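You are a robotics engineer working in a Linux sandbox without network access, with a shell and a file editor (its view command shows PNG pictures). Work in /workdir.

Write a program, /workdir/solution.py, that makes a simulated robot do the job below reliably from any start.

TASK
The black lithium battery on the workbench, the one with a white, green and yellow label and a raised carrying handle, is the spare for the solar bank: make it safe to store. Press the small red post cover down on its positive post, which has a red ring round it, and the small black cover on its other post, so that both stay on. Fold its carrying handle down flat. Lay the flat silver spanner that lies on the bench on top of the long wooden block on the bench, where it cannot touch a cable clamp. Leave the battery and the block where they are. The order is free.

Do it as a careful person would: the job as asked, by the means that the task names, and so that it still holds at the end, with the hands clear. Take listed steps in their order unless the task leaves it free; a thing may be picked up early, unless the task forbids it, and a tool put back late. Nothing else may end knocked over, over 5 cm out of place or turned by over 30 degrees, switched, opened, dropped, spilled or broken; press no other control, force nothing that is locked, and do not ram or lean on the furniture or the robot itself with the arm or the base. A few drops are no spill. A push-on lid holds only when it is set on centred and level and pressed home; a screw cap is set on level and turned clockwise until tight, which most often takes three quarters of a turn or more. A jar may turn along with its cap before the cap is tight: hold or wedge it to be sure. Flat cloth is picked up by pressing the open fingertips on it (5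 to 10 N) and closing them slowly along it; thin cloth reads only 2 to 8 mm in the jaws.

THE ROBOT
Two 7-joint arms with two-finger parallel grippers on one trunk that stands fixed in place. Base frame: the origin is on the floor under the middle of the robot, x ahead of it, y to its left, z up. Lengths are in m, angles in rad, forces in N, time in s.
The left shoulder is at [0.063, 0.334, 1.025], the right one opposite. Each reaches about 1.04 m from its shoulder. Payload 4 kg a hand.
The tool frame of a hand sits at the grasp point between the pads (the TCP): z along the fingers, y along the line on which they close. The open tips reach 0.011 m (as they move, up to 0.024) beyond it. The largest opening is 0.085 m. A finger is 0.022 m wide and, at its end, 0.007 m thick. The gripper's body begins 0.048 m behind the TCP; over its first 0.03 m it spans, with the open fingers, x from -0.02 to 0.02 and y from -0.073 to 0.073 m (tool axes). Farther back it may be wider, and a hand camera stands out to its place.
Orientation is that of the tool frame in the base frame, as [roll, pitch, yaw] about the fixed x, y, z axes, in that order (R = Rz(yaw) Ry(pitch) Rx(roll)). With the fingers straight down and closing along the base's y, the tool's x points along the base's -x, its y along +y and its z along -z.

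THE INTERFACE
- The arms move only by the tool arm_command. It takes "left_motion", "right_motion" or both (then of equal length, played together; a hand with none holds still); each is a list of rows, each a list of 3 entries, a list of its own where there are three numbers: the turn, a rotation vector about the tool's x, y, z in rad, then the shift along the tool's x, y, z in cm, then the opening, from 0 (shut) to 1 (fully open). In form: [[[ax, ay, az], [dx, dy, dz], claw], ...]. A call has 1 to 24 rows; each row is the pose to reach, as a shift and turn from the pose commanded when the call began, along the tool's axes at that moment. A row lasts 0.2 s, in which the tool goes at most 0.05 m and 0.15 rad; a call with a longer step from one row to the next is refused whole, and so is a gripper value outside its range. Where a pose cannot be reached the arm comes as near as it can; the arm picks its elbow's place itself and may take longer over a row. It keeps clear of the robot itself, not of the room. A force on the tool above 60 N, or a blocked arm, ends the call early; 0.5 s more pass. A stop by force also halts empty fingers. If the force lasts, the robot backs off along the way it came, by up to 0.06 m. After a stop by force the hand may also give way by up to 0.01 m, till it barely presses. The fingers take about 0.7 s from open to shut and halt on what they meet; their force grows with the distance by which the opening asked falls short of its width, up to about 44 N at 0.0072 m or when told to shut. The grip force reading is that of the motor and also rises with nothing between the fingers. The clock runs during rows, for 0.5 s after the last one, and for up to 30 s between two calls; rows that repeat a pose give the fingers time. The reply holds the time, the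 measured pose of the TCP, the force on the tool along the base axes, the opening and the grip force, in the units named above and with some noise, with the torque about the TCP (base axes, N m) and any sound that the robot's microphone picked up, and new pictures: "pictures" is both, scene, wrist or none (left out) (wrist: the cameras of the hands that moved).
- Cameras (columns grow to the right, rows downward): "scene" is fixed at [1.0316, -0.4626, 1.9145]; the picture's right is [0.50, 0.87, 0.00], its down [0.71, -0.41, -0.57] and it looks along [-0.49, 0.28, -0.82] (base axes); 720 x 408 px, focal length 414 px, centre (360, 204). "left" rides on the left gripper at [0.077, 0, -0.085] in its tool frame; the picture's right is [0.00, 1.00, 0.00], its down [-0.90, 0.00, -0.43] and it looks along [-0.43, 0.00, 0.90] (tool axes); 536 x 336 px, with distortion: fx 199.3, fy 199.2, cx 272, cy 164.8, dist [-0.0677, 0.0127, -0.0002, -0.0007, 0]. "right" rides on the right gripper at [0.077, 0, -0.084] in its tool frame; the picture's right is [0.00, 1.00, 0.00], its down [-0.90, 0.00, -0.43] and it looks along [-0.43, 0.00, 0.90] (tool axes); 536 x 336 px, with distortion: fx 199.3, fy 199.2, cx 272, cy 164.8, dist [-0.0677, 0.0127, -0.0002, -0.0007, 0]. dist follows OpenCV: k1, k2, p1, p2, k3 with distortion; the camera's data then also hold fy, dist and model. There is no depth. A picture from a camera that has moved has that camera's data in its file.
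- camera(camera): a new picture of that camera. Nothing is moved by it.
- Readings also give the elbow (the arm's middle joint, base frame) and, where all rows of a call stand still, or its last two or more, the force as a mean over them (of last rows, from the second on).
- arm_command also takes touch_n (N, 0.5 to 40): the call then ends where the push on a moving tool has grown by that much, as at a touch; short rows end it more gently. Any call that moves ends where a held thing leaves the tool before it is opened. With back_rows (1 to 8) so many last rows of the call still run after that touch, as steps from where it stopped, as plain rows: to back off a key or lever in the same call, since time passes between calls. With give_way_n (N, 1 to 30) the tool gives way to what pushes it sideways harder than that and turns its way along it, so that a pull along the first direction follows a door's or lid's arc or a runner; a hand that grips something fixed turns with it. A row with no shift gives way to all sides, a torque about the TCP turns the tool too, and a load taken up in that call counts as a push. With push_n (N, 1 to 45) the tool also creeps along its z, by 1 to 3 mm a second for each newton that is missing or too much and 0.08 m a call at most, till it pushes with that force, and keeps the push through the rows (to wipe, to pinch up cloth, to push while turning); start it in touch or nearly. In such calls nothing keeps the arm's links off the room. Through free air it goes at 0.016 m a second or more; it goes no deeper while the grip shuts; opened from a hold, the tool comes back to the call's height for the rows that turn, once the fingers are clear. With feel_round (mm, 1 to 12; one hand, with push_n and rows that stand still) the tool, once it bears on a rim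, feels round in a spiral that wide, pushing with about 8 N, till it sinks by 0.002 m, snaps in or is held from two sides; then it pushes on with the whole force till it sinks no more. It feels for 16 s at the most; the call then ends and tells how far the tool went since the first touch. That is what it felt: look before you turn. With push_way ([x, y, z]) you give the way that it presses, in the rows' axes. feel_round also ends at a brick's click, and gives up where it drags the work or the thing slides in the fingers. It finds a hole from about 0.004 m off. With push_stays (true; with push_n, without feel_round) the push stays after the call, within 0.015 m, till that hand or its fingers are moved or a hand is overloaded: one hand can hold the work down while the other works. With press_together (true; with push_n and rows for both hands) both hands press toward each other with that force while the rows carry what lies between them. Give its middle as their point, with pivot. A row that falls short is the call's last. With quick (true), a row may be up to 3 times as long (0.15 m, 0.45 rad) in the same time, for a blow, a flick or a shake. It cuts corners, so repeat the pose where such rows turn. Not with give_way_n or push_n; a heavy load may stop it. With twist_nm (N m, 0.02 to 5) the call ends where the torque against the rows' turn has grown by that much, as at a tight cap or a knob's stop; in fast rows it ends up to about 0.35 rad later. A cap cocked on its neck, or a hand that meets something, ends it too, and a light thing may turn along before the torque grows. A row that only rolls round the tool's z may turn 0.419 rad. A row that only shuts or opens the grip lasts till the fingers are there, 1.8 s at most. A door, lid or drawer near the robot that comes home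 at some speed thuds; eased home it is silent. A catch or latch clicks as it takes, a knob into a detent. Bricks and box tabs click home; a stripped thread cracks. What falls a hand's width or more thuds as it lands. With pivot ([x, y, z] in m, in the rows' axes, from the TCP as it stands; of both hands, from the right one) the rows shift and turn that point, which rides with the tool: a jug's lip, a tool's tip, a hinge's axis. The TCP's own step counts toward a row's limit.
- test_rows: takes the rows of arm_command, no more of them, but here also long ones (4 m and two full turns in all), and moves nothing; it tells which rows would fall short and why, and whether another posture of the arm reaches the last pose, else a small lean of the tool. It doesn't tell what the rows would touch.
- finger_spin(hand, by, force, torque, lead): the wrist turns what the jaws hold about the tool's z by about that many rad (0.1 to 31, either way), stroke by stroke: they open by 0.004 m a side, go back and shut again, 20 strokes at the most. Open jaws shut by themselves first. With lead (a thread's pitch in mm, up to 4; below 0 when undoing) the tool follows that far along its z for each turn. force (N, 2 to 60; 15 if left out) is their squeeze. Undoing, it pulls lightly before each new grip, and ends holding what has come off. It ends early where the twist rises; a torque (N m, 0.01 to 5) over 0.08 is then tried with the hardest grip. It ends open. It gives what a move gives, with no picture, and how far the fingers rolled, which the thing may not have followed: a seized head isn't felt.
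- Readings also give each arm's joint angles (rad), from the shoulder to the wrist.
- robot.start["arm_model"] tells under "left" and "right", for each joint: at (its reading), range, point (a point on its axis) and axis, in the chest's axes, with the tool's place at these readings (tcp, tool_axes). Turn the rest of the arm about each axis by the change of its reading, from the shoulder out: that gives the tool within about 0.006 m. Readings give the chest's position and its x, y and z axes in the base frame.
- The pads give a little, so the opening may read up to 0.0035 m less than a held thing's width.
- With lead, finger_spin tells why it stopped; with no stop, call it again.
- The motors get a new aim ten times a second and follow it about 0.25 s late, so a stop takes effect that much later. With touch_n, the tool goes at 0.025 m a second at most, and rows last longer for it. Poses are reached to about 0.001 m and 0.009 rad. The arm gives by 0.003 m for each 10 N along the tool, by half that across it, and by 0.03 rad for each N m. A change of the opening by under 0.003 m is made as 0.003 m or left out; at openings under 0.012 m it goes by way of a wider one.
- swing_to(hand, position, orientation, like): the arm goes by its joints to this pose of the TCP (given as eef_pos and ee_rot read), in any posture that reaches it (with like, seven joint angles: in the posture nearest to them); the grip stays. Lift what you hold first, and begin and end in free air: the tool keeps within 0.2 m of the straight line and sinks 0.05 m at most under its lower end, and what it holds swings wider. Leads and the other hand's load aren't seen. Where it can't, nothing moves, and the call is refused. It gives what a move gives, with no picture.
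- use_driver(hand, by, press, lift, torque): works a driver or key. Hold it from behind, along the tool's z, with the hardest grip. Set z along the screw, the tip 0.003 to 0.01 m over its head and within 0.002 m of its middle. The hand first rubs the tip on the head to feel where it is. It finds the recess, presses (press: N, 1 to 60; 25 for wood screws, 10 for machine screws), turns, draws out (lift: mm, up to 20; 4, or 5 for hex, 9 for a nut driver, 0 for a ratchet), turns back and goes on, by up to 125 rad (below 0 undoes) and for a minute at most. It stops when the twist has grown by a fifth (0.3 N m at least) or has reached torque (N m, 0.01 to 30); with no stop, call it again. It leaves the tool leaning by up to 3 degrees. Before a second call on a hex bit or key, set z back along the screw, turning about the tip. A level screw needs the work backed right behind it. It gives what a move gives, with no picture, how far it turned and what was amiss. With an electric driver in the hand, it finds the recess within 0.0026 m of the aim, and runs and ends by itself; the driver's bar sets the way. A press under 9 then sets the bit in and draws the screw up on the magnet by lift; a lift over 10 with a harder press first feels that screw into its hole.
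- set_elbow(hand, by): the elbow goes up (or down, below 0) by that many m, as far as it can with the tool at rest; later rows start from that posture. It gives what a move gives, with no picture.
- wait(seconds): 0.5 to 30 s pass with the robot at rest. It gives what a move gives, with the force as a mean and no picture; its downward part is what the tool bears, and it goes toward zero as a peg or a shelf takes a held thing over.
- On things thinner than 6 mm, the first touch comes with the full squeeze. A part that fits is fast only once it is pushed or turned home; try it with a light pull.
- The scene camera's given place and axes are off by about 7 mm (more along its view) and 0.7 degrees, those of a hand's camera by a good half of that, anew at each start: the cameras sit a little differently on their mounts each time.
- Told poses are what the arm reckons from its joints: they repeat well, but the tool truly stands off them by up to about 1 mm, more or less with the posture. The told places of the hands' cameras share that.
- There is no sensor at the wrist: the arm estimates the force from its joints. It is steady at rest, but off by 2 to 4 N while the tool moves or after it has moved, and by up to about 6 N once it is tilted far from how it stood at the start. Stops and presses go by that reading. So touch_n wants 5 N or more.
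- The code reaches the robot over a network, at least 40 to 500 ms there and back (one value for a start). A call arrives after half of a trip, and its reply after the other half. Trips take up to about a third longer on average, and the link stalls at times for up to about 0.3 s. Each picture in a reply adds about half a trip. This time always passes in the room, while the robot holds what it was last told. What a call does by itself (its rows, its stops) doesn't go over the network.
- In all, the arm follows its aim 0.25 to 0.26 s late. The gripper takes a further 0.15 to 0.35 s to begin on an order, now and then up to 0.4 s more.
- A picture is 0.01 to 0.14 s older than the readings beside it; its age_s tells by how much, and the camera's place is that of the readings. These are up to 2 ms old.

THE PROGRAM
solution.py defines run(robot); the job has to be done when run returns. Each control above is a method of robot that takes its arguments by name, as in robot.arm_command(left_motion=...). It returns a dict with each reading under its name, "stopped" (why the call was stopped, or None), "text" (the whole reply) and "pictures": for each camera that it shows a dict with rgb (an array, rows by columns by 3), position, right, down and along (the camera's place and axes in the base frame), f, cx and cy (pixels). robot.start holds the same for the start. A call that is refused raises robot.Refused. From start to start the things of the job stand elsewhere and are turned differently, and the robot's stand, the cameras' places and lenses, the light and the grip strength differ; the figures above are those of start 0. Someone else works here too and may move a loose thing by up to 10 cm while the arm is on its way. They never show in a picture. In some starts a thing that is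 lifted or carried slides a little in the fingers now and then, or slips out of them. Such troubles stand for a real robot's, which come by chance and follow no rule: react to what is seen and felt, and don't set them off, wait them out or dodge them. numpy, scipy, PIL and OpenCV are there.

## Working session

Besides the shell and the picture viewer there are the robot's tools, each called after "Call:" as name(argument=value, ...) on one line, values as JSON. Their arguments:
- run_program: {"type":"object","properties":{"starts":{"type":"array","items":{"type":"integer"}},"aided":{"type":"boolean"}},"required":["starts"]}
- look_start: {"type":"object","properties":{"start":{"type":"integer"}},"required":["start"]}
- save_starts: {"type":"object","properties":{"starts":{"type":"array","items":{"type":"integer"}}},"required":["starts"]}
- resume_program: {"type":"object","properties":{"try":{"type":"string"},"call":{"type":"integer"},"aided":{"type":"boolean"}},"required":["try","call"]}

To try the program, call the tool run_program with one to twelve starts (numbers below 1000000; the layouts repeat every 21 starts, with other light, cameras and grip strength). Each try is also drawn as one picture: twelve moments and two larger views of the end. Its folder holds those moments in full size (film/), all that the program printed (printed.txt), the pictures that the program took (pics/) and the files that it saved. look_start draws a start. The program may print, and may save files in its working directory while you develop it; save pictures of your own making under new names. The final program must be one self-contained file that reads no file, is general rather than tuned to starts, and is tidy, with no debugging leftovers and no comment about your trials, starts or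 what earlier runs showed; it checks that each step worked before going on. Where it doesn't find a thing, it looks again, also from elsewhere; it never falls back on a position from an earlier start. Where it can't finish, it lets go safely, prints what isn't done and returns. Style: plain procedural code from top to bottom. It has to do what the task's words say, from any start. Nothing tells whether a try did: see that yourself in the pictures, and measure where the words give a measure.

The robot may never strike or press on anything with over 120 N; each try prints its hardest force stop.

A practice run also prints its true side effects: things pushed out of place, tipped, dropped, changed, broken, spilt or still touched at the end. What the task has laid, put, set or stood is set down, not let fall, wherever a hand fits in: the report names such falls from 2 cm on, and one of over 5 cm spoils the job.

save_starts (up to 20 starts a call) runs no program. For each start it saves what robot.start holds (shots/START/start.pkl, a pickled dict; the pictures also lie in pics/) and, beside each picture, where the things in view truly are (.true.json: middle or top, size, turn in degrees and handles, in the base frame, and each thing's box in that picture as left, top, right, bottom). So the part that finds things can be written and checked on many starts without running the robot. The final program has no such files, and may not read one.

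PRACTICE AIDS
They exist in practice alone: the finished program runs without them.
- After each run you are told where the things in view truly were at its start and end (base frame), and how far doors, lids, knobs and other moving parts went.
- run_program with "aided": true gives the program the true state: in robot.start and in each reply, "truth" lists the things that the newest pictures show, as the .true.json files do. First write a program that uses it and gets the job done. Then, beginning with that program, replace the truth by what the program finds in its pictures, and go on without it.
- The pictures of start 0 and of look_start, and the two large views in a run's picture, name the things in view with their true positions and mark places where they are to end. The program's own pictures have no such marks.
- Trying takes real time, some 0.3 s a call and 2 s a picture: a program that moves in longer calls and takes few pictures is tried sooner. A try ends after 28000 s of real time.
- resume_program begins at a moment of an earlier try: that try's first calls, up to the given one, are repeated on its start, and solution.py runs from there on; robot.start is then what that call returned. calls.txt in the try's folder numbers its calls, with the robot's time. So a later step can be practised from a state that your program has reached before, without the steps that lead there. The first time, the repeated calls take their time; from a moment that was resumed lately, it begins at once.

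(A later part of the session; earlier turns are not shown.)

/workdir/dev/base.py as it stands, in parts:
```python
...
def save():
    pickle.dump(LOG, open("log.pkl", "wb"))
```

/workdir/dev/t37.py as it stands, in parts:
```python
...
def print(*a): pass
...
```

Call:
run_program(starts=[91,92,93,94,95,96,97,98,99,100,101,102])

```text
start 91: the program ran to its end; ended at 294 s after 139 calls; force stops 0; side effects: none; picture: runs/026_start91/film.png
truly, at the start (base frame, m): lithium battery middle [0.478, 0.1, 0.917], turned 178.0 degrees; handle of battery zero four two one middle [0.49, 0.099, 1.056], turned to 90.0 degrees (shut 0.0, open 92.0); spanner middle [0.438, -0.331, 0.823], turned 84.0 degrees; long wood block middle [0.465, -0.548, 0.839], turned 50.0 degrees; gauge button of battery zero four two one middle [0.427, 0.066, 1.012], slid to -0.0 (shut 0.0, open 0.002)
truly, at the end (base frame, m): lithium battery middle [0.478, 0.1, 0.917], turned 178.0 degrees; handle of battery zero four two one middle [0.53, 0.098, 1.016], turned to -0.0 degrees (shut 0.0, open 92.0); spanner middle [0.466, -0.547, 0.861], turned 50.0 degrees; long wood block middle [0.465, -0.548, 0.839], turned 50.0 degrees; gauge button of battery zero four two one middle [0.427, 0.066, 1.012], slid to -0.0 (shut 0.0, open 0.002); black post cover middle [0.427, 0.231, 1.008], turned -161.0 degrees; red post cover middle [0.418, -0.027, 1.008], turned -60.0 degrees
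truly, parts that move: handle of battery zero four two one turns from 0 (shut) to 92 (open) degrees: 90 at the start, -0 to 90 on the way, -0 at the end; gauge button of battery zero four two one slides from 0 (shut) to 2 (open) mm: -0 at the start, -0 to -0 on the way, -0 at the end; multimeter dial turns from -50 (shut) to 50 (open) degrees: 0 at the start, 0 to 0 on the way, 0 at the end; wing nut of the left red link clamp turns from 0 (shut) to 180 (open) degrees: 0 at the start, 0 to 0 on the way, 0 at the end; wing nut of the left black link clamp turns from 0 (shut) to 180 (open) degrees: 0 at the start, 0 to 0 on the way, 0 at the end; wing nut of the black inverter clamp turns from 0 (shut) to 180 (open) degrees: 0 at the start, 0 to 0 on the way, 0 at the end; wing nut of the right red link clamp turns from 0 (shut) to 180 (open) degrees: -0 at the start, -0 to -0 on the way, -0 at the end; wing nut of the right black link clamp turns from 0 (shut) to 180 (open) degrees: -0 at the start, -0 to -0 on the way, -0 at the end
Done.

start 92: the program ran to its end; ended at 299 s after 149 calls; force stops 0; side effects: none; picture: runs/026_start92/film.png
truly, at the start (base frame, m): lithium battery middle [0.507, 0.137, 0.917], turned -176.0 degrees; handle of battery zero four two one middle [0.519, 0.138, 1.056], turned to 90.0 degrees (shut 0.0, open 92.0); spanner middle [0.591, -0.311, 0.823], turned 108.0 degrees; long wood block middle [0.454, -0.507, 0.839], turned 67.0 degrees; gauge button of battery zero four two one middle [0.46, 0.097, 1.012], slid to -0.0 (shut 0.0, open 0.002); red post cover middle [0.54, -0.12, 0.832], turned -90.0 degrees
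truly, at the end (base frame, m): lithium battery middle [0.507, 0.137, 0.917], turned -176.0 degrees; handle of battery zero four two one middle [0.559, 0.141, 1.016], turned to -0.0 degrees (shut 0.0, open 92.0); spanner middle [0.453, -0.508, 0.861], turned 67.0 degrees; long wood block middle [0.454, -0.507, 0.839], turned 67.0 degrees; gauge button of battery zero four two one middle [0.46, 0.097, 1.012], slid to -0.0 (shut 0.0, open 0.002); black post cover middle [0.441, 0.261, 1.008], turned -110.0 degrees; red post cover middle [0.461, 0.004, 1.008], turned -90.0 degrees
truly, parts that move: handle of battery zero four two one turns from 0 (shut) to 92 (open) degrees: 90 at the start, -0 to 90 on the way, -0 at the end; gauge button of battery zero four two one slides from 0 (shut) to 2 (open) mm: -0 at the start, -0 to -0 on the way, -0 at the end; multimeter dial turns from -50 (shut) to 50 (open) degrees: 0 at the start, 0 to 0 on the way, 0 at the end; wing nut of the left red link clamp turns from 0 (shut) to 180 (open) degrees: 0 at the start, 0 to 0 on the way, 0 at the end; wing nut of the left black link clamp turns from 0 (shut) to 180 (open) degrees: 0 at the start, 0 to 0 on the way, 0 at the end; wing nut of the black inverter clamp turns from 0 (shut) to 180 (open) degrees: 0 at the start, 0 to 0 on the way, 0 at the end; wing nut of the right red link clamp turns from 0 (shut) to 180 (open) degrees: -0 at the start, -0 to -0 on the way, -0 at the end; wing nut of the right black link clamp turns from 0 (shut) to 180 (open) degrees: -0 at the start, -0 to -0 on the way, -0 at the end
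Done.

start 93: the program ran to its end; ended at 294 s after 141 calls; force stops 0; side effects: none; picture: runs/026_start93/film.png
truly, at the start (base frame, m): lithium battery middle [0.499, 0.316, 0.917], turned 166.0 degrees; handle of battery zero four two one middle [0.511, 0.313, 1.056], turned to 90.0 degrees (shut 0.0, open 92.0); spanner middle [0.443, -0.134, 0.823], turned 147.0 degrees; long wood block middle [0.56, -0.438, 0.839], turned 98.0 degrees; gauge button of battery zero four two one middle [0.442, 0.293, 1.012], slid to -0.0 (shut 0.0, open 0.002); red post cover middle [0.54, -0.02, 0.832], turned -90.0 degrees
truly, at the end (base frame, m): lithium battery middle [0.499, 0.316, 0.917], turned 166.0 degrees; handle of battery zero four two one middle [0.549, 0.303, 1.016], turned to -0.0 degrees (shut 0.0, open 92.0); spanner middle [0.559, -0.436, 0.861], turned 98.0 degrees; long wood block middle [0.56, -0.438, 0.839], turned 98.0 degrees; red post cover middle [0.413, 0.205, 1.008], turned -70.0 degrees; gauge button of battery zero four two one middle [0.442, 0.293, 1.012], slid to -0.0 (shut 0.0, open 0.002); black post cover middle [0.477, 0.455, 1.008], turned -121.0 degrees
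truly, parts that move: handle of battery zero four two one turns from 0 (shut) to 92 (open) degrees: 90 at the start, -0 to 90 on the way, -0 at the end; gauge button of battery zero four two one slides from 0 (shut) to 2 (open) mm: -0 at the start, -0 to -0 on the way, -0 at the end; wing nut of the left red link clamp turns from 0 (shut) to 180 (open) degrees: 0 at the start, 0 to 0 on the way, 0 at the end; multimeter dial turns from -50 (shut) to 50 (open) degrees: 0 at the start, 0 to 0 on the way, 0 at the end; wing nut of the left black link clamp turns from 0 (shut) to 180 (open) degrees: 0 at the start, 0 to 0 on the way, 0 at the end; wing nut of the black inverter clamp turns from 0 (shut) to 180 (open) degrees: 0 at the start, 0 to 0 on the way, 0 at the end; right bench drawer slides from 0 (shut) to 360 (open) mm: 0 at the start, 0 to 0 on the way, 0 at the end; wing nut of the right red link clamp turns from 0 (shut) to 180 (open) degrees: -0 at the start, -0 to -0 on the way, -0 at the end
Done.

start 94: the program ran to its end; ended at 310 s after 136 calls; force stops 0; side effects: none; picture: runs/026_start94/film.png
truly, at the start (base frame, m): lithium battery middle [0.499, 0.102, 0.917], turned -176.0 degrees; handle of battery zero four two one middle [0.511, 0.102, 1.056], turned to 90.0 degrees (shut 0.0, open 92.0); spanner middle [0.568, -0.372, 0.823], turned -18.0 degrees; long wood block middle [0.548, -0.529, 0.839], turned 19.0 degrees; gauge button of battery zero four two one middle [0.451, 0.063, 1.012], slid to -0.0 (shut 0.0, open 0.002)
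truly, at the end (base frame, m): lithium battery middle [0.499, 0.102, 0.917], turned -176.0 degrees; handle of battery zero four two one middle [0.551, 0.105, 1.016], turned to -0.0 degrees (shut 0.0, open 92.0); spanner middle [0.549, -0.527, 0.861], turned 20.0 degrees; long wood block middle [0.548, -0.529, 0.839], turned 19.0 degrees; gauge button of battery zero four two one middle [0.451, 0.063, 1.012], slid to -0.0 (shut 0.0, open 0.002); black post cover middle [0.435, 0.227, 1.008], turned -178.0 degrees; red post cover middle [0.451, -0.03, 1.008], turned -73.0 degrees
truly, parts that move: handle of battery zero four two one turns from 0 (shut) to 92 (open) degrees: 90 at the start, -0 to 90 on the way, -0 at the end; gauge button of battery zero four two one slides from 0 (shut) to 2 (open) mm: -0 at the start, -0 to -0 on the way, -0 at the end; multimeter dial turns from -50 (shut) to 50 (open) degrees: 0 at the start, 0 to 0 on the way, 0 at the end; wing nut of the left red link clamp turns from 0 (shut) to 180 (open) degrees: 0 at the start, 0 to 0 on the way, 0 at the end; wing nut of the left black link clamp turns from 0 (shut) to 180 (open) degrees: 0 at the start, 0 to 0 on the way, 0 at the end; wing nut of the black inverter clamp turns from 0 (shut) to 180 (open) degrees: 0 at the start, 0 to 0 on the way, 0 at the end; wing nut of the right red link clamp turns from 0 (shut) to 180 (open) degrees: -0 at the start, -0 to -0 on the way, -0 at the end; wing nut of the right black link clamp turns from 0 (shut) to 180 (open) degrees: -0 at the start, -0 to -0 on the way, -0 at the end
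Done.

start 95: the program ran to its end; ended at 387 s after 160 calls; force stops 0; side effects: none; picture: runs/026_start95/film.png
truly, at the start (base frame, m): lithium battery middle [0.59, 0.013, 0.917], turned 161.0 degrees; handle of battery zero four two one middle [0.601, 0.009, 1.056], turned to 90.0 degrees (shut 0.0, open 92.0); spanner middle [0.711, -0.311, 0.823], turned -88.0 degrees; long wood block middle [0.541, -0.4, 0.839], turned -101.0 degrees; gauge button of battery zero four two one middle [0.531, -0.005, 1.012], slid to -0.0 (shut 0.0, open 0.002)
truly, at the end (base frame, m): lithium battery middle [0.59, 0.013, 0.917], turned 161.0 degrees; handle of battery zero four two one middle [0.639, -0.004, 1.016], turned to -0.0 degrees (shut 0.0, open 92.0); spanner middle [0.539, -0.4, 0.861], turned 78.0 degrees; long wood block middle [0.541, -0.4, 0.839], turned -101.0 degrees; red post cover middle [0.495, -0.091, 1.008], turned 4.0 degrees; gauge button of battery zero four two one middle [0.531, -0.005, 1.012], slid to -0.0 (shut 0.0, open 0.002); black post cover middle [0.579, 0.153, 1.008], turned -110.0 degrees
truly, parts that move: handle of battery zero four two one turns from 0 (shut) to 92 (open) degrees: 90 at the start, -0 to 90 on the way, -0 at the end; gauge button of battery zero four two one slides from 0 (shut) to 2 (open) mm: -0 at the start, -0 to -0 on the way, -0 at the end; wing nut of the left red link clamp turns from 0 (shut) to 180 (open) degrees: 0 at the start, 0 to 0 on the way, 0 at the end; multimeter dial turns from -50 (shut) to 50 (open) degrees: 0 at the start, 0 to 0 on the way, 0 at the end; wing nut of the left black link clamp turns from 0 (shut) to 180 (open) degrees: 0 at the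 start, 0 to 0 on the way, 0 at the end; wing nut of the black inverter clamp turns from 0 (shut) to 180 (open) degrees: 0 at the start, 0 to 0 on the way, 0 at the end; wing nut of the right red link clamp turns from 0 (shut) to 180 (open) degrees: -0 at the start, -0 to -0 on the way, -0 at the end; wing nut of the right black link clamp turns from 0 (shut) to 180 (open) degrees: -0 at the start, -0 to -0 on the way, -0 at the end
Done.

start 96: the program ran to its end; ended at 338 s after 140 calls; force stops 0; side effects: none; picture: runs/026_start96/film.png
truly, at the start (base frame, m): lithium battery middle [0.364, 0.03, 0.917], turned -180.0 degrees; handle of battery zero four two one middle [0.376, 0.03, 1.056], turned to 90.0 degrees (shut 0.0, open 92.0); spanner middle [0.502, -0.528, 0.823], turned -111.0 degrees; long wood block middle [0.344, -0.653, 0.839], turned -60.0 degrees; gauge button of battery zero four two one middle [0.314, -0.006, 1.012], slid to -0.0 (shut 0.0, open 0.002)
truly, at the end (base frame, m): lithium battery middle [0.364, 0.03, 0.917], turned -180.0 degrees; handle of battery zero four two one middle [0.416, 0.03, 1.016], turned to -0.0 degrees (shut 0.0, open 92.0); spanner middle [0.346, -0.653, 0.861], turned -61.0 degrees; long wood block middle [0.344, -0.653, 0.839], turned -60.0 degrees; gauge button of battery zero four two one middle [0.314, -0.006, 1.012], slid to -0.0 (shut 0.0, open 0.002); red post cover middle [0.308, -0.099, 1.008], turned -50.0 degrees; black post cover middle [0.308, 0.159, 1.008], turned -63.0 degrees
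truly, parts that move: handle of battery zero four two one turns from 0 (shut) to 92 (open) degrees: 90 at the start, -0 to 90 on the way, -0 at the end; gauge button of battery zero four two one slides from 0 (shut) to 2 (open) mm: -0 at the start, -0 to -0 on the way, -0 at the end; wing nut of the black inverter clamp turns from 0 (shut) to 180 (open) degrees: 0 at the start, 0 to 0 on the way, 0 at the end; multimeter dial turns from -50 (shut) to 50 (open) degrees: 0 at the start, 0 to 0 on the way, 0 at the end; wing nut of the left red link clamp turns from 0 (shut) to 180 (open) degrees: 0 at the start, 0 to 0 on the way, 0 at the end; wing nut of the left black link clamp turns from 0 (shut) to 180 (open) degrees: 0 at the start, 0 to 0 on the way, 0 at the end; wing nut of the right red link clamp turns from 0 (shut) to 180 (open) degrees: -0 at the start, -0 to -0 on the way, -0 at the end; wing nut of the right black link clamp turns from 0 (shut) to 180 (open) degrees: -0 at the start, -0 to -0 on the way, -0 at the end
Done.

start 97: the program ran to its end; ended at 296 s after 140 calls; force stops 0; side effects: none; picture: runs/026_start97/film.png
truly, at the start (base frame, m): lithium battery middle [0.517, 0.071, 0.917], turned -170.0 degrees; handle of battery zero four two one middle [0.529, 0.073, 1.056], turned to 90.0 degrees (shut 0.0, open 92.0); spanner middle [0.5, -0.235, 0.823], turned -118.0 degrees; long wood block middle [0.547, -0.565, 0.839], turned -96.0 degrees; gauge button of battery zero four two one middle [0.474, 0.027, 1.012], slid to -0.0 (shut 0.0, open 0.002)
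truly, at the end (base frame, m): lithium battery middle [0.517, 0.071, 0.917], turned -170.0 degrees; handle of battery zero four two one middle [0.568, 0.08, 1.016], turned to -0.0 degrees (shut 0.0, open 92.0); spanner middle [0.546, -0.567, 0.861], turned 84.0 degrees; long wood block middle [0.547, -0.565, 0.839], turned -96.0 degrees; black post cover middle [0.439, 0.188, 1.008], turned -121.0 degrees; gauge button of battery zero four two one middle [0.474, 0.027, 1.012], slid to -0.0 (shut 0.0, open 0.002); red post cover middle [0.485, -0.066, 1.008], turned -71.0 degrees
truly, parts that move: handle of battery zero four two one turns from 0 (shut) to 92 (open) degrees: 90 at the start, -0 to 90 on the way, -0 at the end; gauge button of battery zero four two one slides from 0 (shut) to 2 (open) mm: -0 at the start, -0 to -0 on the way, -0 at the end; wing nut of the left red link clamp turns from 0 (shut) to 180 (open) degrees: 0 at the start, 0 to 0 on the way, 0 at the end; multimeter dial turns from -50 (shut) to 50 (open) degrees: 0 at the start, 0 to 0 on the way, 0 at the end; wing nut of the left black link clamp turns from 0 (shut) to 180 (open) degrees: 0 at the start, 0 to 0 on the way, 0 at the end; wing nut of the black inverter clamp turns from 0 (shut) to 180 (open) degrees: 0 at the start, 0 to 0 on the way, 0 at the end; wing nut of the right red link clamp turns from 0 (shut) to 180 (open) degrees: -0 at the start, -0 to -0 on the way, -0 at the end; wing nut of the right black link clamp turns from 0 (shut) to 180 (open) degrees: -0 at the start, -0 to -0 on the way, -0 at the end
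Done.

start 98: the program ran to its end; ended at 297 s after 144 calls; force stops 0; side effects: none; picture: runs/026_start98/film.png
truly, at the start (base frame, m): lithium battery middle [0.481, 0.087, 0.917], turned -157.0 degrees; handle of battery zero four two one middle [0.492, 0.092, 1.056], turned to 90.0 degrees (shut 0.0, open 92.0); spanner middle [0.519, -0.466, 0.823], turned 3.0 degrees; long wood block middle [0.485, -0.646, 0.839], turned 91.0 degrees; gauge button of battery zero four two one middle [0.45, 0.034, 1.012], slid to -0.0 (shut 0.0, open 0.002)
truly, at the end (base frame, m): lithium battery middle [0.481, 0.087, 0.917], turned -157.0 degrees; handle of battery zero four two one middle [0.529, 0.107, 1.016], turned to -0.0 degrees (shut 0.0, open 92.0); spanner middle [0.484, -0.646, 0.861], turned -89.0 degrees; long wood block middle [0.485, -0.646, 0.839], turned 91.0 degrees; black post cover middle [0.377, 0.183, 1.008], turned -132.0 degrees; gauge button of battery zero four two one middle [0.45, 0.034, 1.012], slid to -0.0 (shut 0.0, open 0.002); red post cover middle [0.481, -0.054, 1.008], turned -71.0 degrees
truly, parts that move: handle of battery zero four two one turns from 0 (shut) to 92 (open) degrees: 90 at the start, -0 to 90 on the way, -0 at the end; gauge button of battery zero four two one slides from 0 (shut) to 2 (open) mm: -0 at the start, -0 to -0 on the way, -0 at the end; multimeter dial turns from -50 (shut) to 50 (open) degrees: 0 at the start, 0 to 0 on the way, 0 at the end; wing nut of the left red link clamp turns from 0 (shut) to 180 (open) degrees: 0 at the start, 0 to 0 on the way, 0 at the end; wing nut of the left black link clamp turns from 0 (shut) to 180 (open) degrees: 0 at the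 start, 0 to 0 on the way, 0 at the end; wing nut of the black inverter clamp turns from 0 (shut) to 180 (open) degrees: 0 at the start, 0 to 0 on the way, 0 at the end; wing nut of the right red link clamp turns from 0 (shut) to 180 (open) degrees: -0 at the start, -0 to -0 on the way, -0 at the end; wing nut of the right black link clamp turns from 0 (shut) to 180 (open) degrees: -0 at the start, -0 to -0 on the way, -0 at the end
Done.

start 99: the program ran to its end; ended at 360 s after 160 calls; force stops 0; side effects: none; picture: runs/026_start99/film.png
truly, at the start (base frame, m): lithium battery middle [0.56, 0.1, 0.917], turned 180.0 degrees; handle of battery zero four two one middle [0.572, 0.1, 1.056], turned to 90.0 degrees (shut 0.0, open 92.0); spanner middle [0.521, -0.278, 0.823], turned -87.0 degrees; long wood block middle [0.618, -0.543, 0.839], turned 9.0 degrees; gauge button of battery zero four two one middle [0.51, 0.064, 1.012], slid to -0.0 (shut 0.0, open 0.002)
truly, at the end (base frame, m): lithium battery middle [0.56, 0.1, 0.917], turned 180.0 degrees; handle of battery zero four two one middle [0.612, 0.1, 1.016], turned to -0.0 degrees (shut 0.0, open 92.0); spanner middle [0.62, -0.542, 0.861], turned -171.0 degrees; long wood block middle [0.618, -0.543, 0.839], turned 9.0 degrees; gauge button of battery zero four two one middle [0.51, 0.064, 1.012], slid to -0.0 (shut 0.0, open 0.002); red post cover middle [0.504, -0.029, 1.008], turned -81.0 degrees; black post cover middle [0.504, 0.229, 1.008], turned -111.0 degrees
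truly, parts that move: handle of battery zero four two one turns from 0 (shut) to 92 (open) degrees: 90 at the start, -0 to 90 on the way, -0 at the end; gauge button of battery zero four two one slides from 0 (shut) to 2 (open) mm: -0 at the start, -0 to -0 on the way, -0 at the end; wing nut of the left red link clamp turns from 0 (shut) to 180 (open) degrees: 0 at the start, 0 to 0 on the way, 0 at the end; multimeter dial turns from -50 (shut) to 50 (open) degrees: 0 at the start, 0 to 0 on the way, 0 at the end; wing nut of the left black link clamp turns from 0 (shut) to 180 (open) degrees: 0 at the start, 0 to 0 on the way, 0 at the end; wing nut of the black inverter clamp turns from 0 (shut) to 180 (open) degrees: 0 at the start, 0 to 0 on the way, 0 at the end; wing nut of the right red link clamp turns from 0 (shut) to 180 (open) degrees: -0 at the start, -0 to -0 on the way, -0 at the end; right bench drawer slides from 0 (shut) to 360 (open) mm: 0 at the start, 0 to 0 on the way, 0 at the end
Done.

start 100: the program ran to its end; ended at 284 s after 141 calls; force stops 0; side effects: none; picture: runs/026_start100/film.png
truly, at the start (base frame, m): lithium battery middle [0.56, 0.15, 0.917], turned 180.0 degrees; handle of battery zero four two one middle [0.572, 0.15, 1.056], turned to 90.0 degrees (shut 0.0, open 92.0); spanner middle [0.502, -0.21, 0.823], turned -144.0 degrees; long wood block middle [0.604, -0.537, 0.839], turned -10.0 degrees; gauge button of battery zero four two one middle [0.51, 0.114, 1.012], slid to -0.0 (shut 0.0, open 0.002)
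truly, at the end (base frame, m): lithium battery middle [0.56, 0.15, 0.917], turned 180.0 degrees; handle of battery zero four two one middle [0.612, 0.15, 1.016], turned to -0.0 degrees (shut 0.0, open 92.0); spanner middle [0.602, -0.537, 0.861], turned 170.0 degrees; long wood block middle [0.604, -0.537, 0.839], turned -10.0 degrees; gauge button of battery zero four two one middle [0.51, 0.114, 1.012], slid to -0.0 (shut 0.0, open 0.002); red post cover middle [0.504, 0.021, 1.008], turned -71.0 degrees; black post cover middle [0.504, 0.279, 1.008], turned -111.0 degrees
truly, parts that move: handle of battery zero four two one turns from 0 (shut) to 92 (open) degrees: 90 at the start, -0 to 90 on the way, -0 at the end; gauge button of battery zero four two one slides from 0 (shut) to 2 (open) mm: -0 at the start, -0 to -0 on the way, -0 at the end; wing nut of the left red link clamp turns from 0 (shut) to 180 (open) degrees: 0 at the start, 0 to 0 on the way, 0 at the end; multimeter dial turns from -50 (shut) to 50 (open) degrees: 0 at the start, 0 to 0 on the way, 0 at the end; wing nut of the left black link clamp turns from 0 (shut) to 180 (open) degrees: 0 at the start, 0 to 0 on the way, 0 at the end; wing nut of the black inverter clamp turns from 0 (shut) to 180 (open) degrees: 0 at the start, 0 to 0 on the way, 0 at the end; wing nut of the right red link clamp turns from 0 (shut) to 180 (open) degrees: -0 at the start, -0 to -0 on the way, -0 at the end; right bench drawer slides from 0 (shut) to 360 (open) mm: 0 at the start, 0 to 0 on the way, 0 at the end
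Done.

start 101: the program ran to its end; ended at 332 s after 146 calls; force stops 0; side effects: none; picture: runs/026_start101/film.png
truly, at the start (base frame, m): lithium battery middle [0.429, 0.347, 0.917], turned -11.0 degrees; handle of battery zero four two one middle [0.417, 0.349, 1.056], turned to 90.0 degrees (shut 0.0, open 92.0); spanner middle [0.385, 0.029, 0.823], turned -96.0 degrees; long wood block middle [0.57, -0.294, 0.839], turned -15.0 degrees; gauge button of battery zero four two one middle [0.485, 0.373, 1.012], slid to -0.0 (shut 0.0, open 0.002); red post cover middle [0.49, 0.13, 0.832], turned -90.0 degrees
truly, at the end (base frame, m): lithium battery middle [0.429, 0.347, 0.917], turned -11.0 degrees; handle of battery zero four two one middle [0.378, 0.357, 1.016], turned to -0.0 degrees (shut 0.0, open 92.0); spanner middle [0.569, -0.294, 0.861], turned 165.0 degrees; long wood block middle [0.57, -0.294, 0.839], turned -15.0 degrees; black post cover middle [0.459, 0.21, 1.008], turned -150.0 degrees; gauge button of battery zero four two one middle [0.485, 0.373, 1.012], slid to -0.0 (shut 0.0, open 0.002); red post cover middle [0.509, 0.463, 1.008], turned -160.0 degrees
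truly, parts that move: handle of battery zero four two one turns from 0 (shut) to 92 (open) degrees: 90 at the start, -0 to 90 on the way, -0 at the end; gauge button of battery zero four two one slides from 0 (shut) to 2 (open) mm: -0 at the start, -0 to -0 on the way, -0 at the end; wing nut of the left black link clamp turns from 0 (shut) to 180 (open) degrees: 0 at the start, 0 to 0 on the way, 0 at the end; multimeter dial turns from -50 (shut) to 50 (open) degrees: 0 at the start, 0 to 0 on the way, 0 at the end; wing nut of the left red link clamp turns from 0 (shut) to 180 (open) degrees: 0 at the start, 0 to 0 on the way, 0 at the end; wing nut of the black inverter clamp turns from 0 (shut) to 180 (open) degrees: 0 at the start, 0 to 0 on the way, 0 at the end; wing nut of the right red link clamp turns from 0 (shut) to 180 (open) degrees: -0 at the start, -0 to -0 on the way, -0 at the end; wing nut of the right black link clamp turns from 0 (shut) to 180 (open) degrees: -0 at the start, -0 to -0 on the way, -0 at the end
Done.

start 102: the program ran to its end; ended at 314 s after 136 calls; force stops 0; side effects: none; picture: runs/026_start102/film.png
truly, at the start (base frame, m): lithium battery middle [0.591, 0.165, 0.917], turned 159.0 degrees; handle of battery zero four two one middle [0.602, 0.16, 1.056], turned to 90.0 degrees (shut 0.0, open 92.0); spanner middle [0.668, -0.197, 0.823], turned -174.0 degrees; long wood block middle [0.562, -0.364, 0.839], turned -136.0 degrees; gauge button of battery zero four two one middle [0.532, 0.149, 1.012], slid to -0.0 (shut 0.0, open 0.002)
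truly, at the end (base frame, m): lithium battery middle [0.591, 0.165, 0.917], turned 159.0 degrees; handle of battery zero four two one middle [0.64, 0.146, 1.016], turned to -0.0 degrees (shut 0.0, open 92.0); spanner middle [0.562, -0.363, 0.861], turned -137.0 degrees; long wood block middle [0.562, -0.364, 0.839], turned -136.0 degrees; red post cover middle [0.493, 0.064, 1.008], turned -71.0 degrees; gauge button of battery zero four two one middle [0.532, 0.149, 1.012], slid to -0.0 (shut 0.0, open 0.002); black post cover middle [0.584, 0.305, 1.008], turned -102.0 degrees
truly, parts that move: handle of battery zero four two one turns from 0 (shut) to 92 (open) degrees: 90 at the start, -0 to 90 on the way, -0 at the end; gauge button of battery zero four two one slides from 0 (shut) to 2 (open) mm: -0 at the start, -0 to -0 on the way, -0 at the end; wing nut of the left red link clamp turns from 0 (shut) to 180 (open) degrees: 0 at the start, 0 to 0 on the way, 0 at the end; multimeter dial turns from -50 (shut) to 50 (open) degrees: 0 at the start, 0 to 0 on the way, 0 at the end; wing nut of the left black link clamp turns from 0 (shut) to 180 (open) degrees: 0 at the start, 0 to 0 on the way, 0 at the end; wing nut of the black inverter clamp turns from 0 (shut) to 180 (open) degrees: 0 at the start, 0 to 0 on the way, 0 at the end; wing nut of the right red link clamp turns from 0 (shut) to 180 (open) degrees: -0 at the start, -0 to -0 on the way, -0 at the end; wing nut of the right black link clamp turns from 0 (shut) to 180 (open) degrees: -0 at the start, -0 to -0 on the way, -0 at the end
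Done.
```

```bash
cd /workdir && cmp solution.py dev/final_v2.py && echo same; head -c 900 runs/026_start95/calls.txt; echo; for d in runs/026_*; do echo "$d slips=$(grep -c 'left the tool' $d/calls.txt) thud=$(grep -c thud $d/calls.txt) snap=$(grep -c snap $d/calls.txt)"; done
python3 - <<'E'
import numpy as np
# start: battery x,y,yaw, red xy, black xy, block x,y,yaw, spanner x,y,yaw (true end places as reported)
T={91:(.478,.1,178,.418,-.027,.427,.231,.465,-.548,50,.466,-.547,50),92:(.507,.137,-176,.461,.004,.441,.261,.454,-.507,67,.453,-.508,67),
93:(.499,.316,166,.413,.205,.477,.455,.56,-.438,98,.559,-.436,98),94:(.499,.102,-176,.451,-.03,.435,.227,.548,-.529,19,.549,-.527,20),
95:(.59,.013,161,.495,-.091,.579,.153,.541,-.4,-101,.539,-.4,78),96:(.364,.03,-180,.308,-.099,.308,.159,.344,-.653,-60,.346,-.653,-61),
97:(.517,.071,-170,.485,-.066,.439,.188,.547,-.565,-96,.546,-.567,84),98:(.481,.087,-157,.481,-.054,.377,.183,.485,-.646,91,.484,-.646,-89),
99:(.56,.1,180,.504,-.029,.504,.229,.618,-.543,9,.62,-.542,-171),100:(.56,.15,180,.504,.021,.504,.279,.604,-.537,-10,.602,-.537,170),
101:(.429,.347,-11,.509,.463,.459,.21,.57,-.294,-15,.569,-.294,165),102:(.591,.165,159,.493,.064,.584,.305,.562,-.364,-136,.562,-.363,-137)}
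for s,t in T.items():
    a=np.radians(t[2]);R=np.array([[np.cos(a),-np.sin(a)],[np.sin(a),np.cos(a)]]);b=np.array(t[:2])
    print(s,'red off %.1f black off %.1f spanner off %.1f mm, %d deg'%(1e3*np.linalg.norm(b+R@[.056,.129]-t[3:5]),1e3*np.linalg.norm(b+R@[.056,-.129]-t[5:7]),1e3*np.hypot(t[7]-t[10],t[8]-t[11]),(t[12]-t[9]+90)%180-90))
from PIL import Image
import glob
ims=[Image.open('/workdir/runs/026_start%d/film.png'%s).crop((0,618,640,982)).resize((520,296)) for s in T]
M=Image.new('RGB',(1560,1184))
for k,im in enumerate(ims): M.paste(im,(k%3*520,k//3*296))
M.save('/tmp/ends026.png')
E
```

```text
same
1 6.6 s swing_to
2 13.6 s swing_to
3 14.7 s arm_command
4 15.9 s arm_command
5 17.2 s arm_command
6 21.4 s arm_command
7 22.5 s arm_command
8 26.8 s arm_command
9 27.8 s arm_command
10 30.4 s arm_command
11 31.5 s arm_command
12 35.7 s arm_command
13 36.8 s arm_command
14 38.0 s arm_command
15 42.1 s arm_command
16 43.8 s swing_to
17 44.8 s arm_command
18 46.2 s arm_command
19 47.4 s arm_command
20 51.6 s arm_command
21 52.7 s arm_command
22 56.9 s arm_command
23 58.0 s arm_command
24 61.3 s arm_command
25 63.1 s arm_command
26 67.4 s arm_command
27 68.4 s arm_command
28 88.9 s arm_command
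29 92.9 s arm_command
30 95.4 s arm_command
31 96.5 s arm_command
32 97.5 s arm_command
33 102.7 s arm_command
34 103.8 s arm_command
35 105.8 s arm_command
36 108.9 s arm_command
37 109.9 s arm_command
38 112.2 s arm_command
39 114.6 s arm_command
40 116.0 s arm_command
41 120.1 s arm_command
42 122.6
runs/026_start100 slips=0 thud=0 snap=0
runs/026_start101 slips=0 thud=0 snap=0
runs/026_start102 slips=0 thud=0 snap=0
runs/026_start91 slips=0 thud=0 snap=0
runs/026_start92 slips=0 thud=0 snap=0
runs/026_start93 slips=0 thud=0 snap=0
runs/026_start94 slips=0 thud=0 snap=0
runs/026_start95 slips=0 thud=0 snap=0
runs/026_start96 slips=0 thud=0 snap=0
runs/026_start97 slips=0 thud=0 snap=0
runs/026_start98 slips=0 thud=0 snap=0
runs/026_start99 slips=0 thud=0 snap=0
91 red off 0.5 black off 0.5 spanner off 1.4 mm, 0 deg
92 red off 1.0 black off 1.4 spanner off 1.4 mm, 0 deg
93 red off 0.8 black off 1.2 spanner off 2.2 mm, 0 deg
94 red off 1.3 black off 0.9 spanner off 2.2 mm, 1 deg
95 red off 0.3 black off 0.2 spanner off 2.0 mm, -1 deg
96 red off 0.0 black off 0.0 spanner off 2.0 mm, -1 deg
97 red off 0.8 black off 0.5 spanner off 2.2 mm, 0 deg
98 red off 1.2 black off 2.2 spanner off 1.0 mm, 0 deg
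99 red off 0.0 black off 0.0 spanner off 2.2 mm, 0 deg
100 red off 0.0 black off 0.0 spanner off 2.0 mm, 0 deg
101 red off 0.4 black off 0.5 spanner off 1.0 mm, 0 deg
102 red off 0.8 black off 1.1 spanner off 1.0 mm, -1 deg
```

View /workdir/runs/026_start95/film.png

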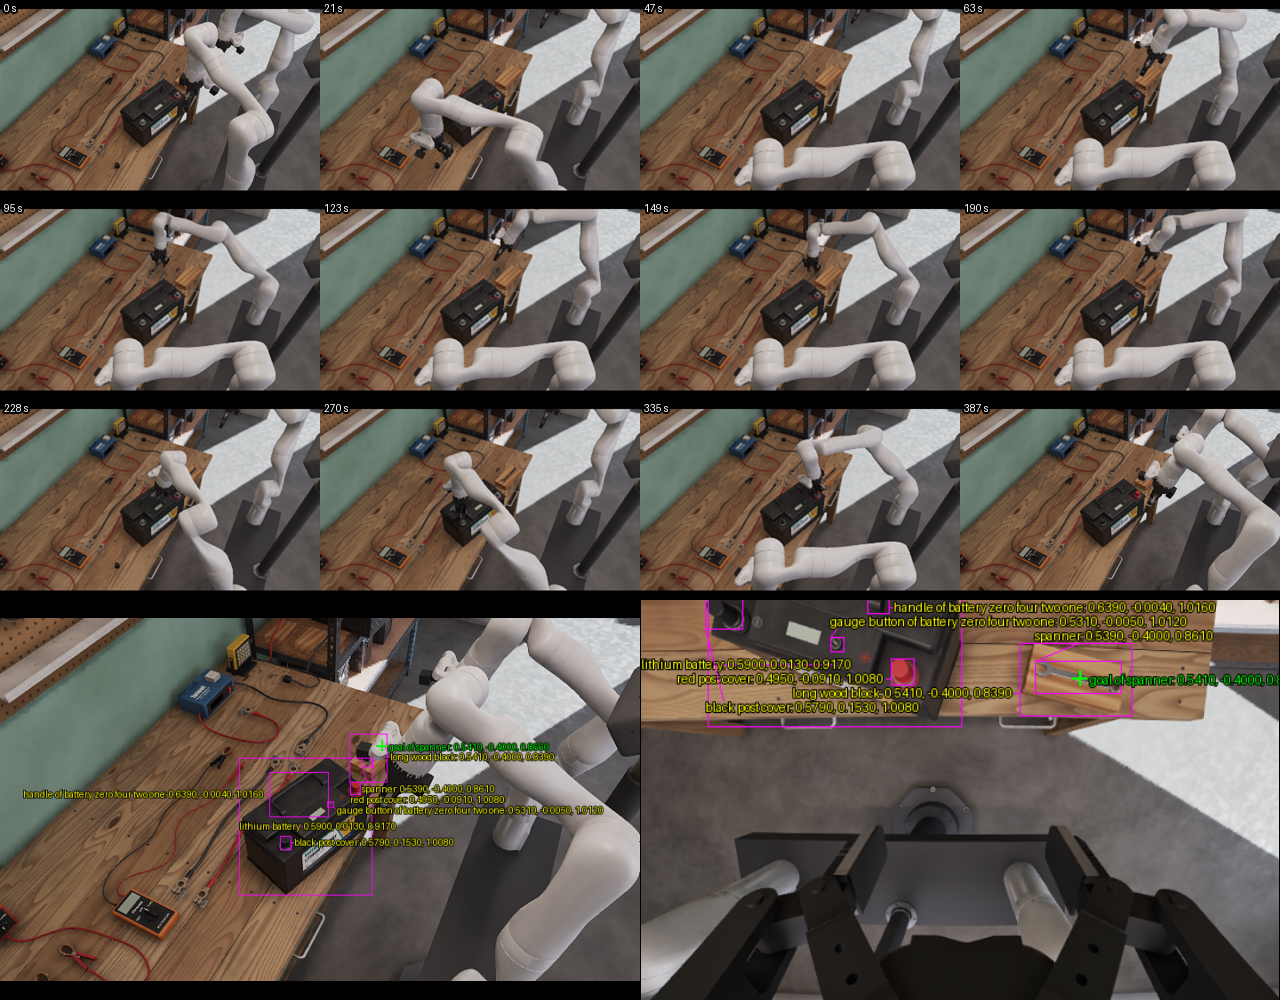

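```bash
cd /workdir && cat runs/026_*/calls.txt | sed 's/^[0-9]* [0-9.]* s //' | sort | uniq -c; for s in 91 92 95 98 99 101; do echo $s $(ls runs/026_start$s/pics | grep png | sed 's/.png//; s/_right/r/; s/_left/l/; s/_scene/s/'); done
python3 - <<'E'
from PIL import Image, ImageDraw
import glob
for s in (95,99):
    fs=[f for f in sorted(glob.glob('/workdir/runs/026_start%d/pics/*.png'%s)) if 'scene' not in f][12:32]
    M=Image.new('RGB',(1600,4*200))
    for k,f in enumerate(fs):
        im=Image.open(f).convert('RGB').resize((320,200)); ImageDraw.Draw(im).text((4,4),f.split('/')[-1],fill=(255,255,0)); M.paste(im,(k%5*320,k//5*200))
    M.save('/tmp/m%d.png'%s)
E
```

```text
   1660 arm_command
     72 swing_to
91 000l 000r 000s 007l 010l 012l 015l 018l 025r 028r 030r 033r 036r 041r 044r 061r 063r 065r 068r 070r 073r 075r 077r 085l 098l 101l 111l 130r 132r 143r 157r 159r 161r 164r
92 000l 000r 000s 007l 010l 012l 015l 018l 025r 028r 030r 033r 036r 043r 046r 067r 070r 072r 074r 077r 079r 081r 083r 091l 104l 107l 118l 137l 139l 149l 168r 171r 173r 175r
95 000l 000r 000s 007l 010l 013l 015l 018l 025r 028r 031r 034r 037r 045r 048r 060r 062r 064r 067r 072r 075r 092r 094r 097r 099r 101r 104r 106r 108r 115l 128l 131l 139l 159r 161r 169r 184r 186r 188r 190r
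98 000l 000r 000s 007l 010l 012l 015l 018l 025r 028r 030r 033r 036r 041r 044r 061r 063r 066r 068r 071r 073r 075r 078r 085l 099l 101l 113l 135r 137r 148r 163r 165r 167r 169r
99 000l 000r 000s 007l 010l 013l 015l 018l 026r 029r 032r 034r 037r 042r 045r 060r 062r 065r 067r 072r 075r 091r 093r 095r 097r 100r 102r 104r 107r 114l 127l 130l 138l 156r 158r 167r 182r 184r 186r 188r
101 000l 000r 000s 007l 010l 012l 015l 018l 025r 028r 031r 033r 036r 042r 045r 065r 067r 069r 072r 074r 077r 079r 081r 089l 102l 105l 116l 134l 137l 148l 167r 169r 172r 174r
```

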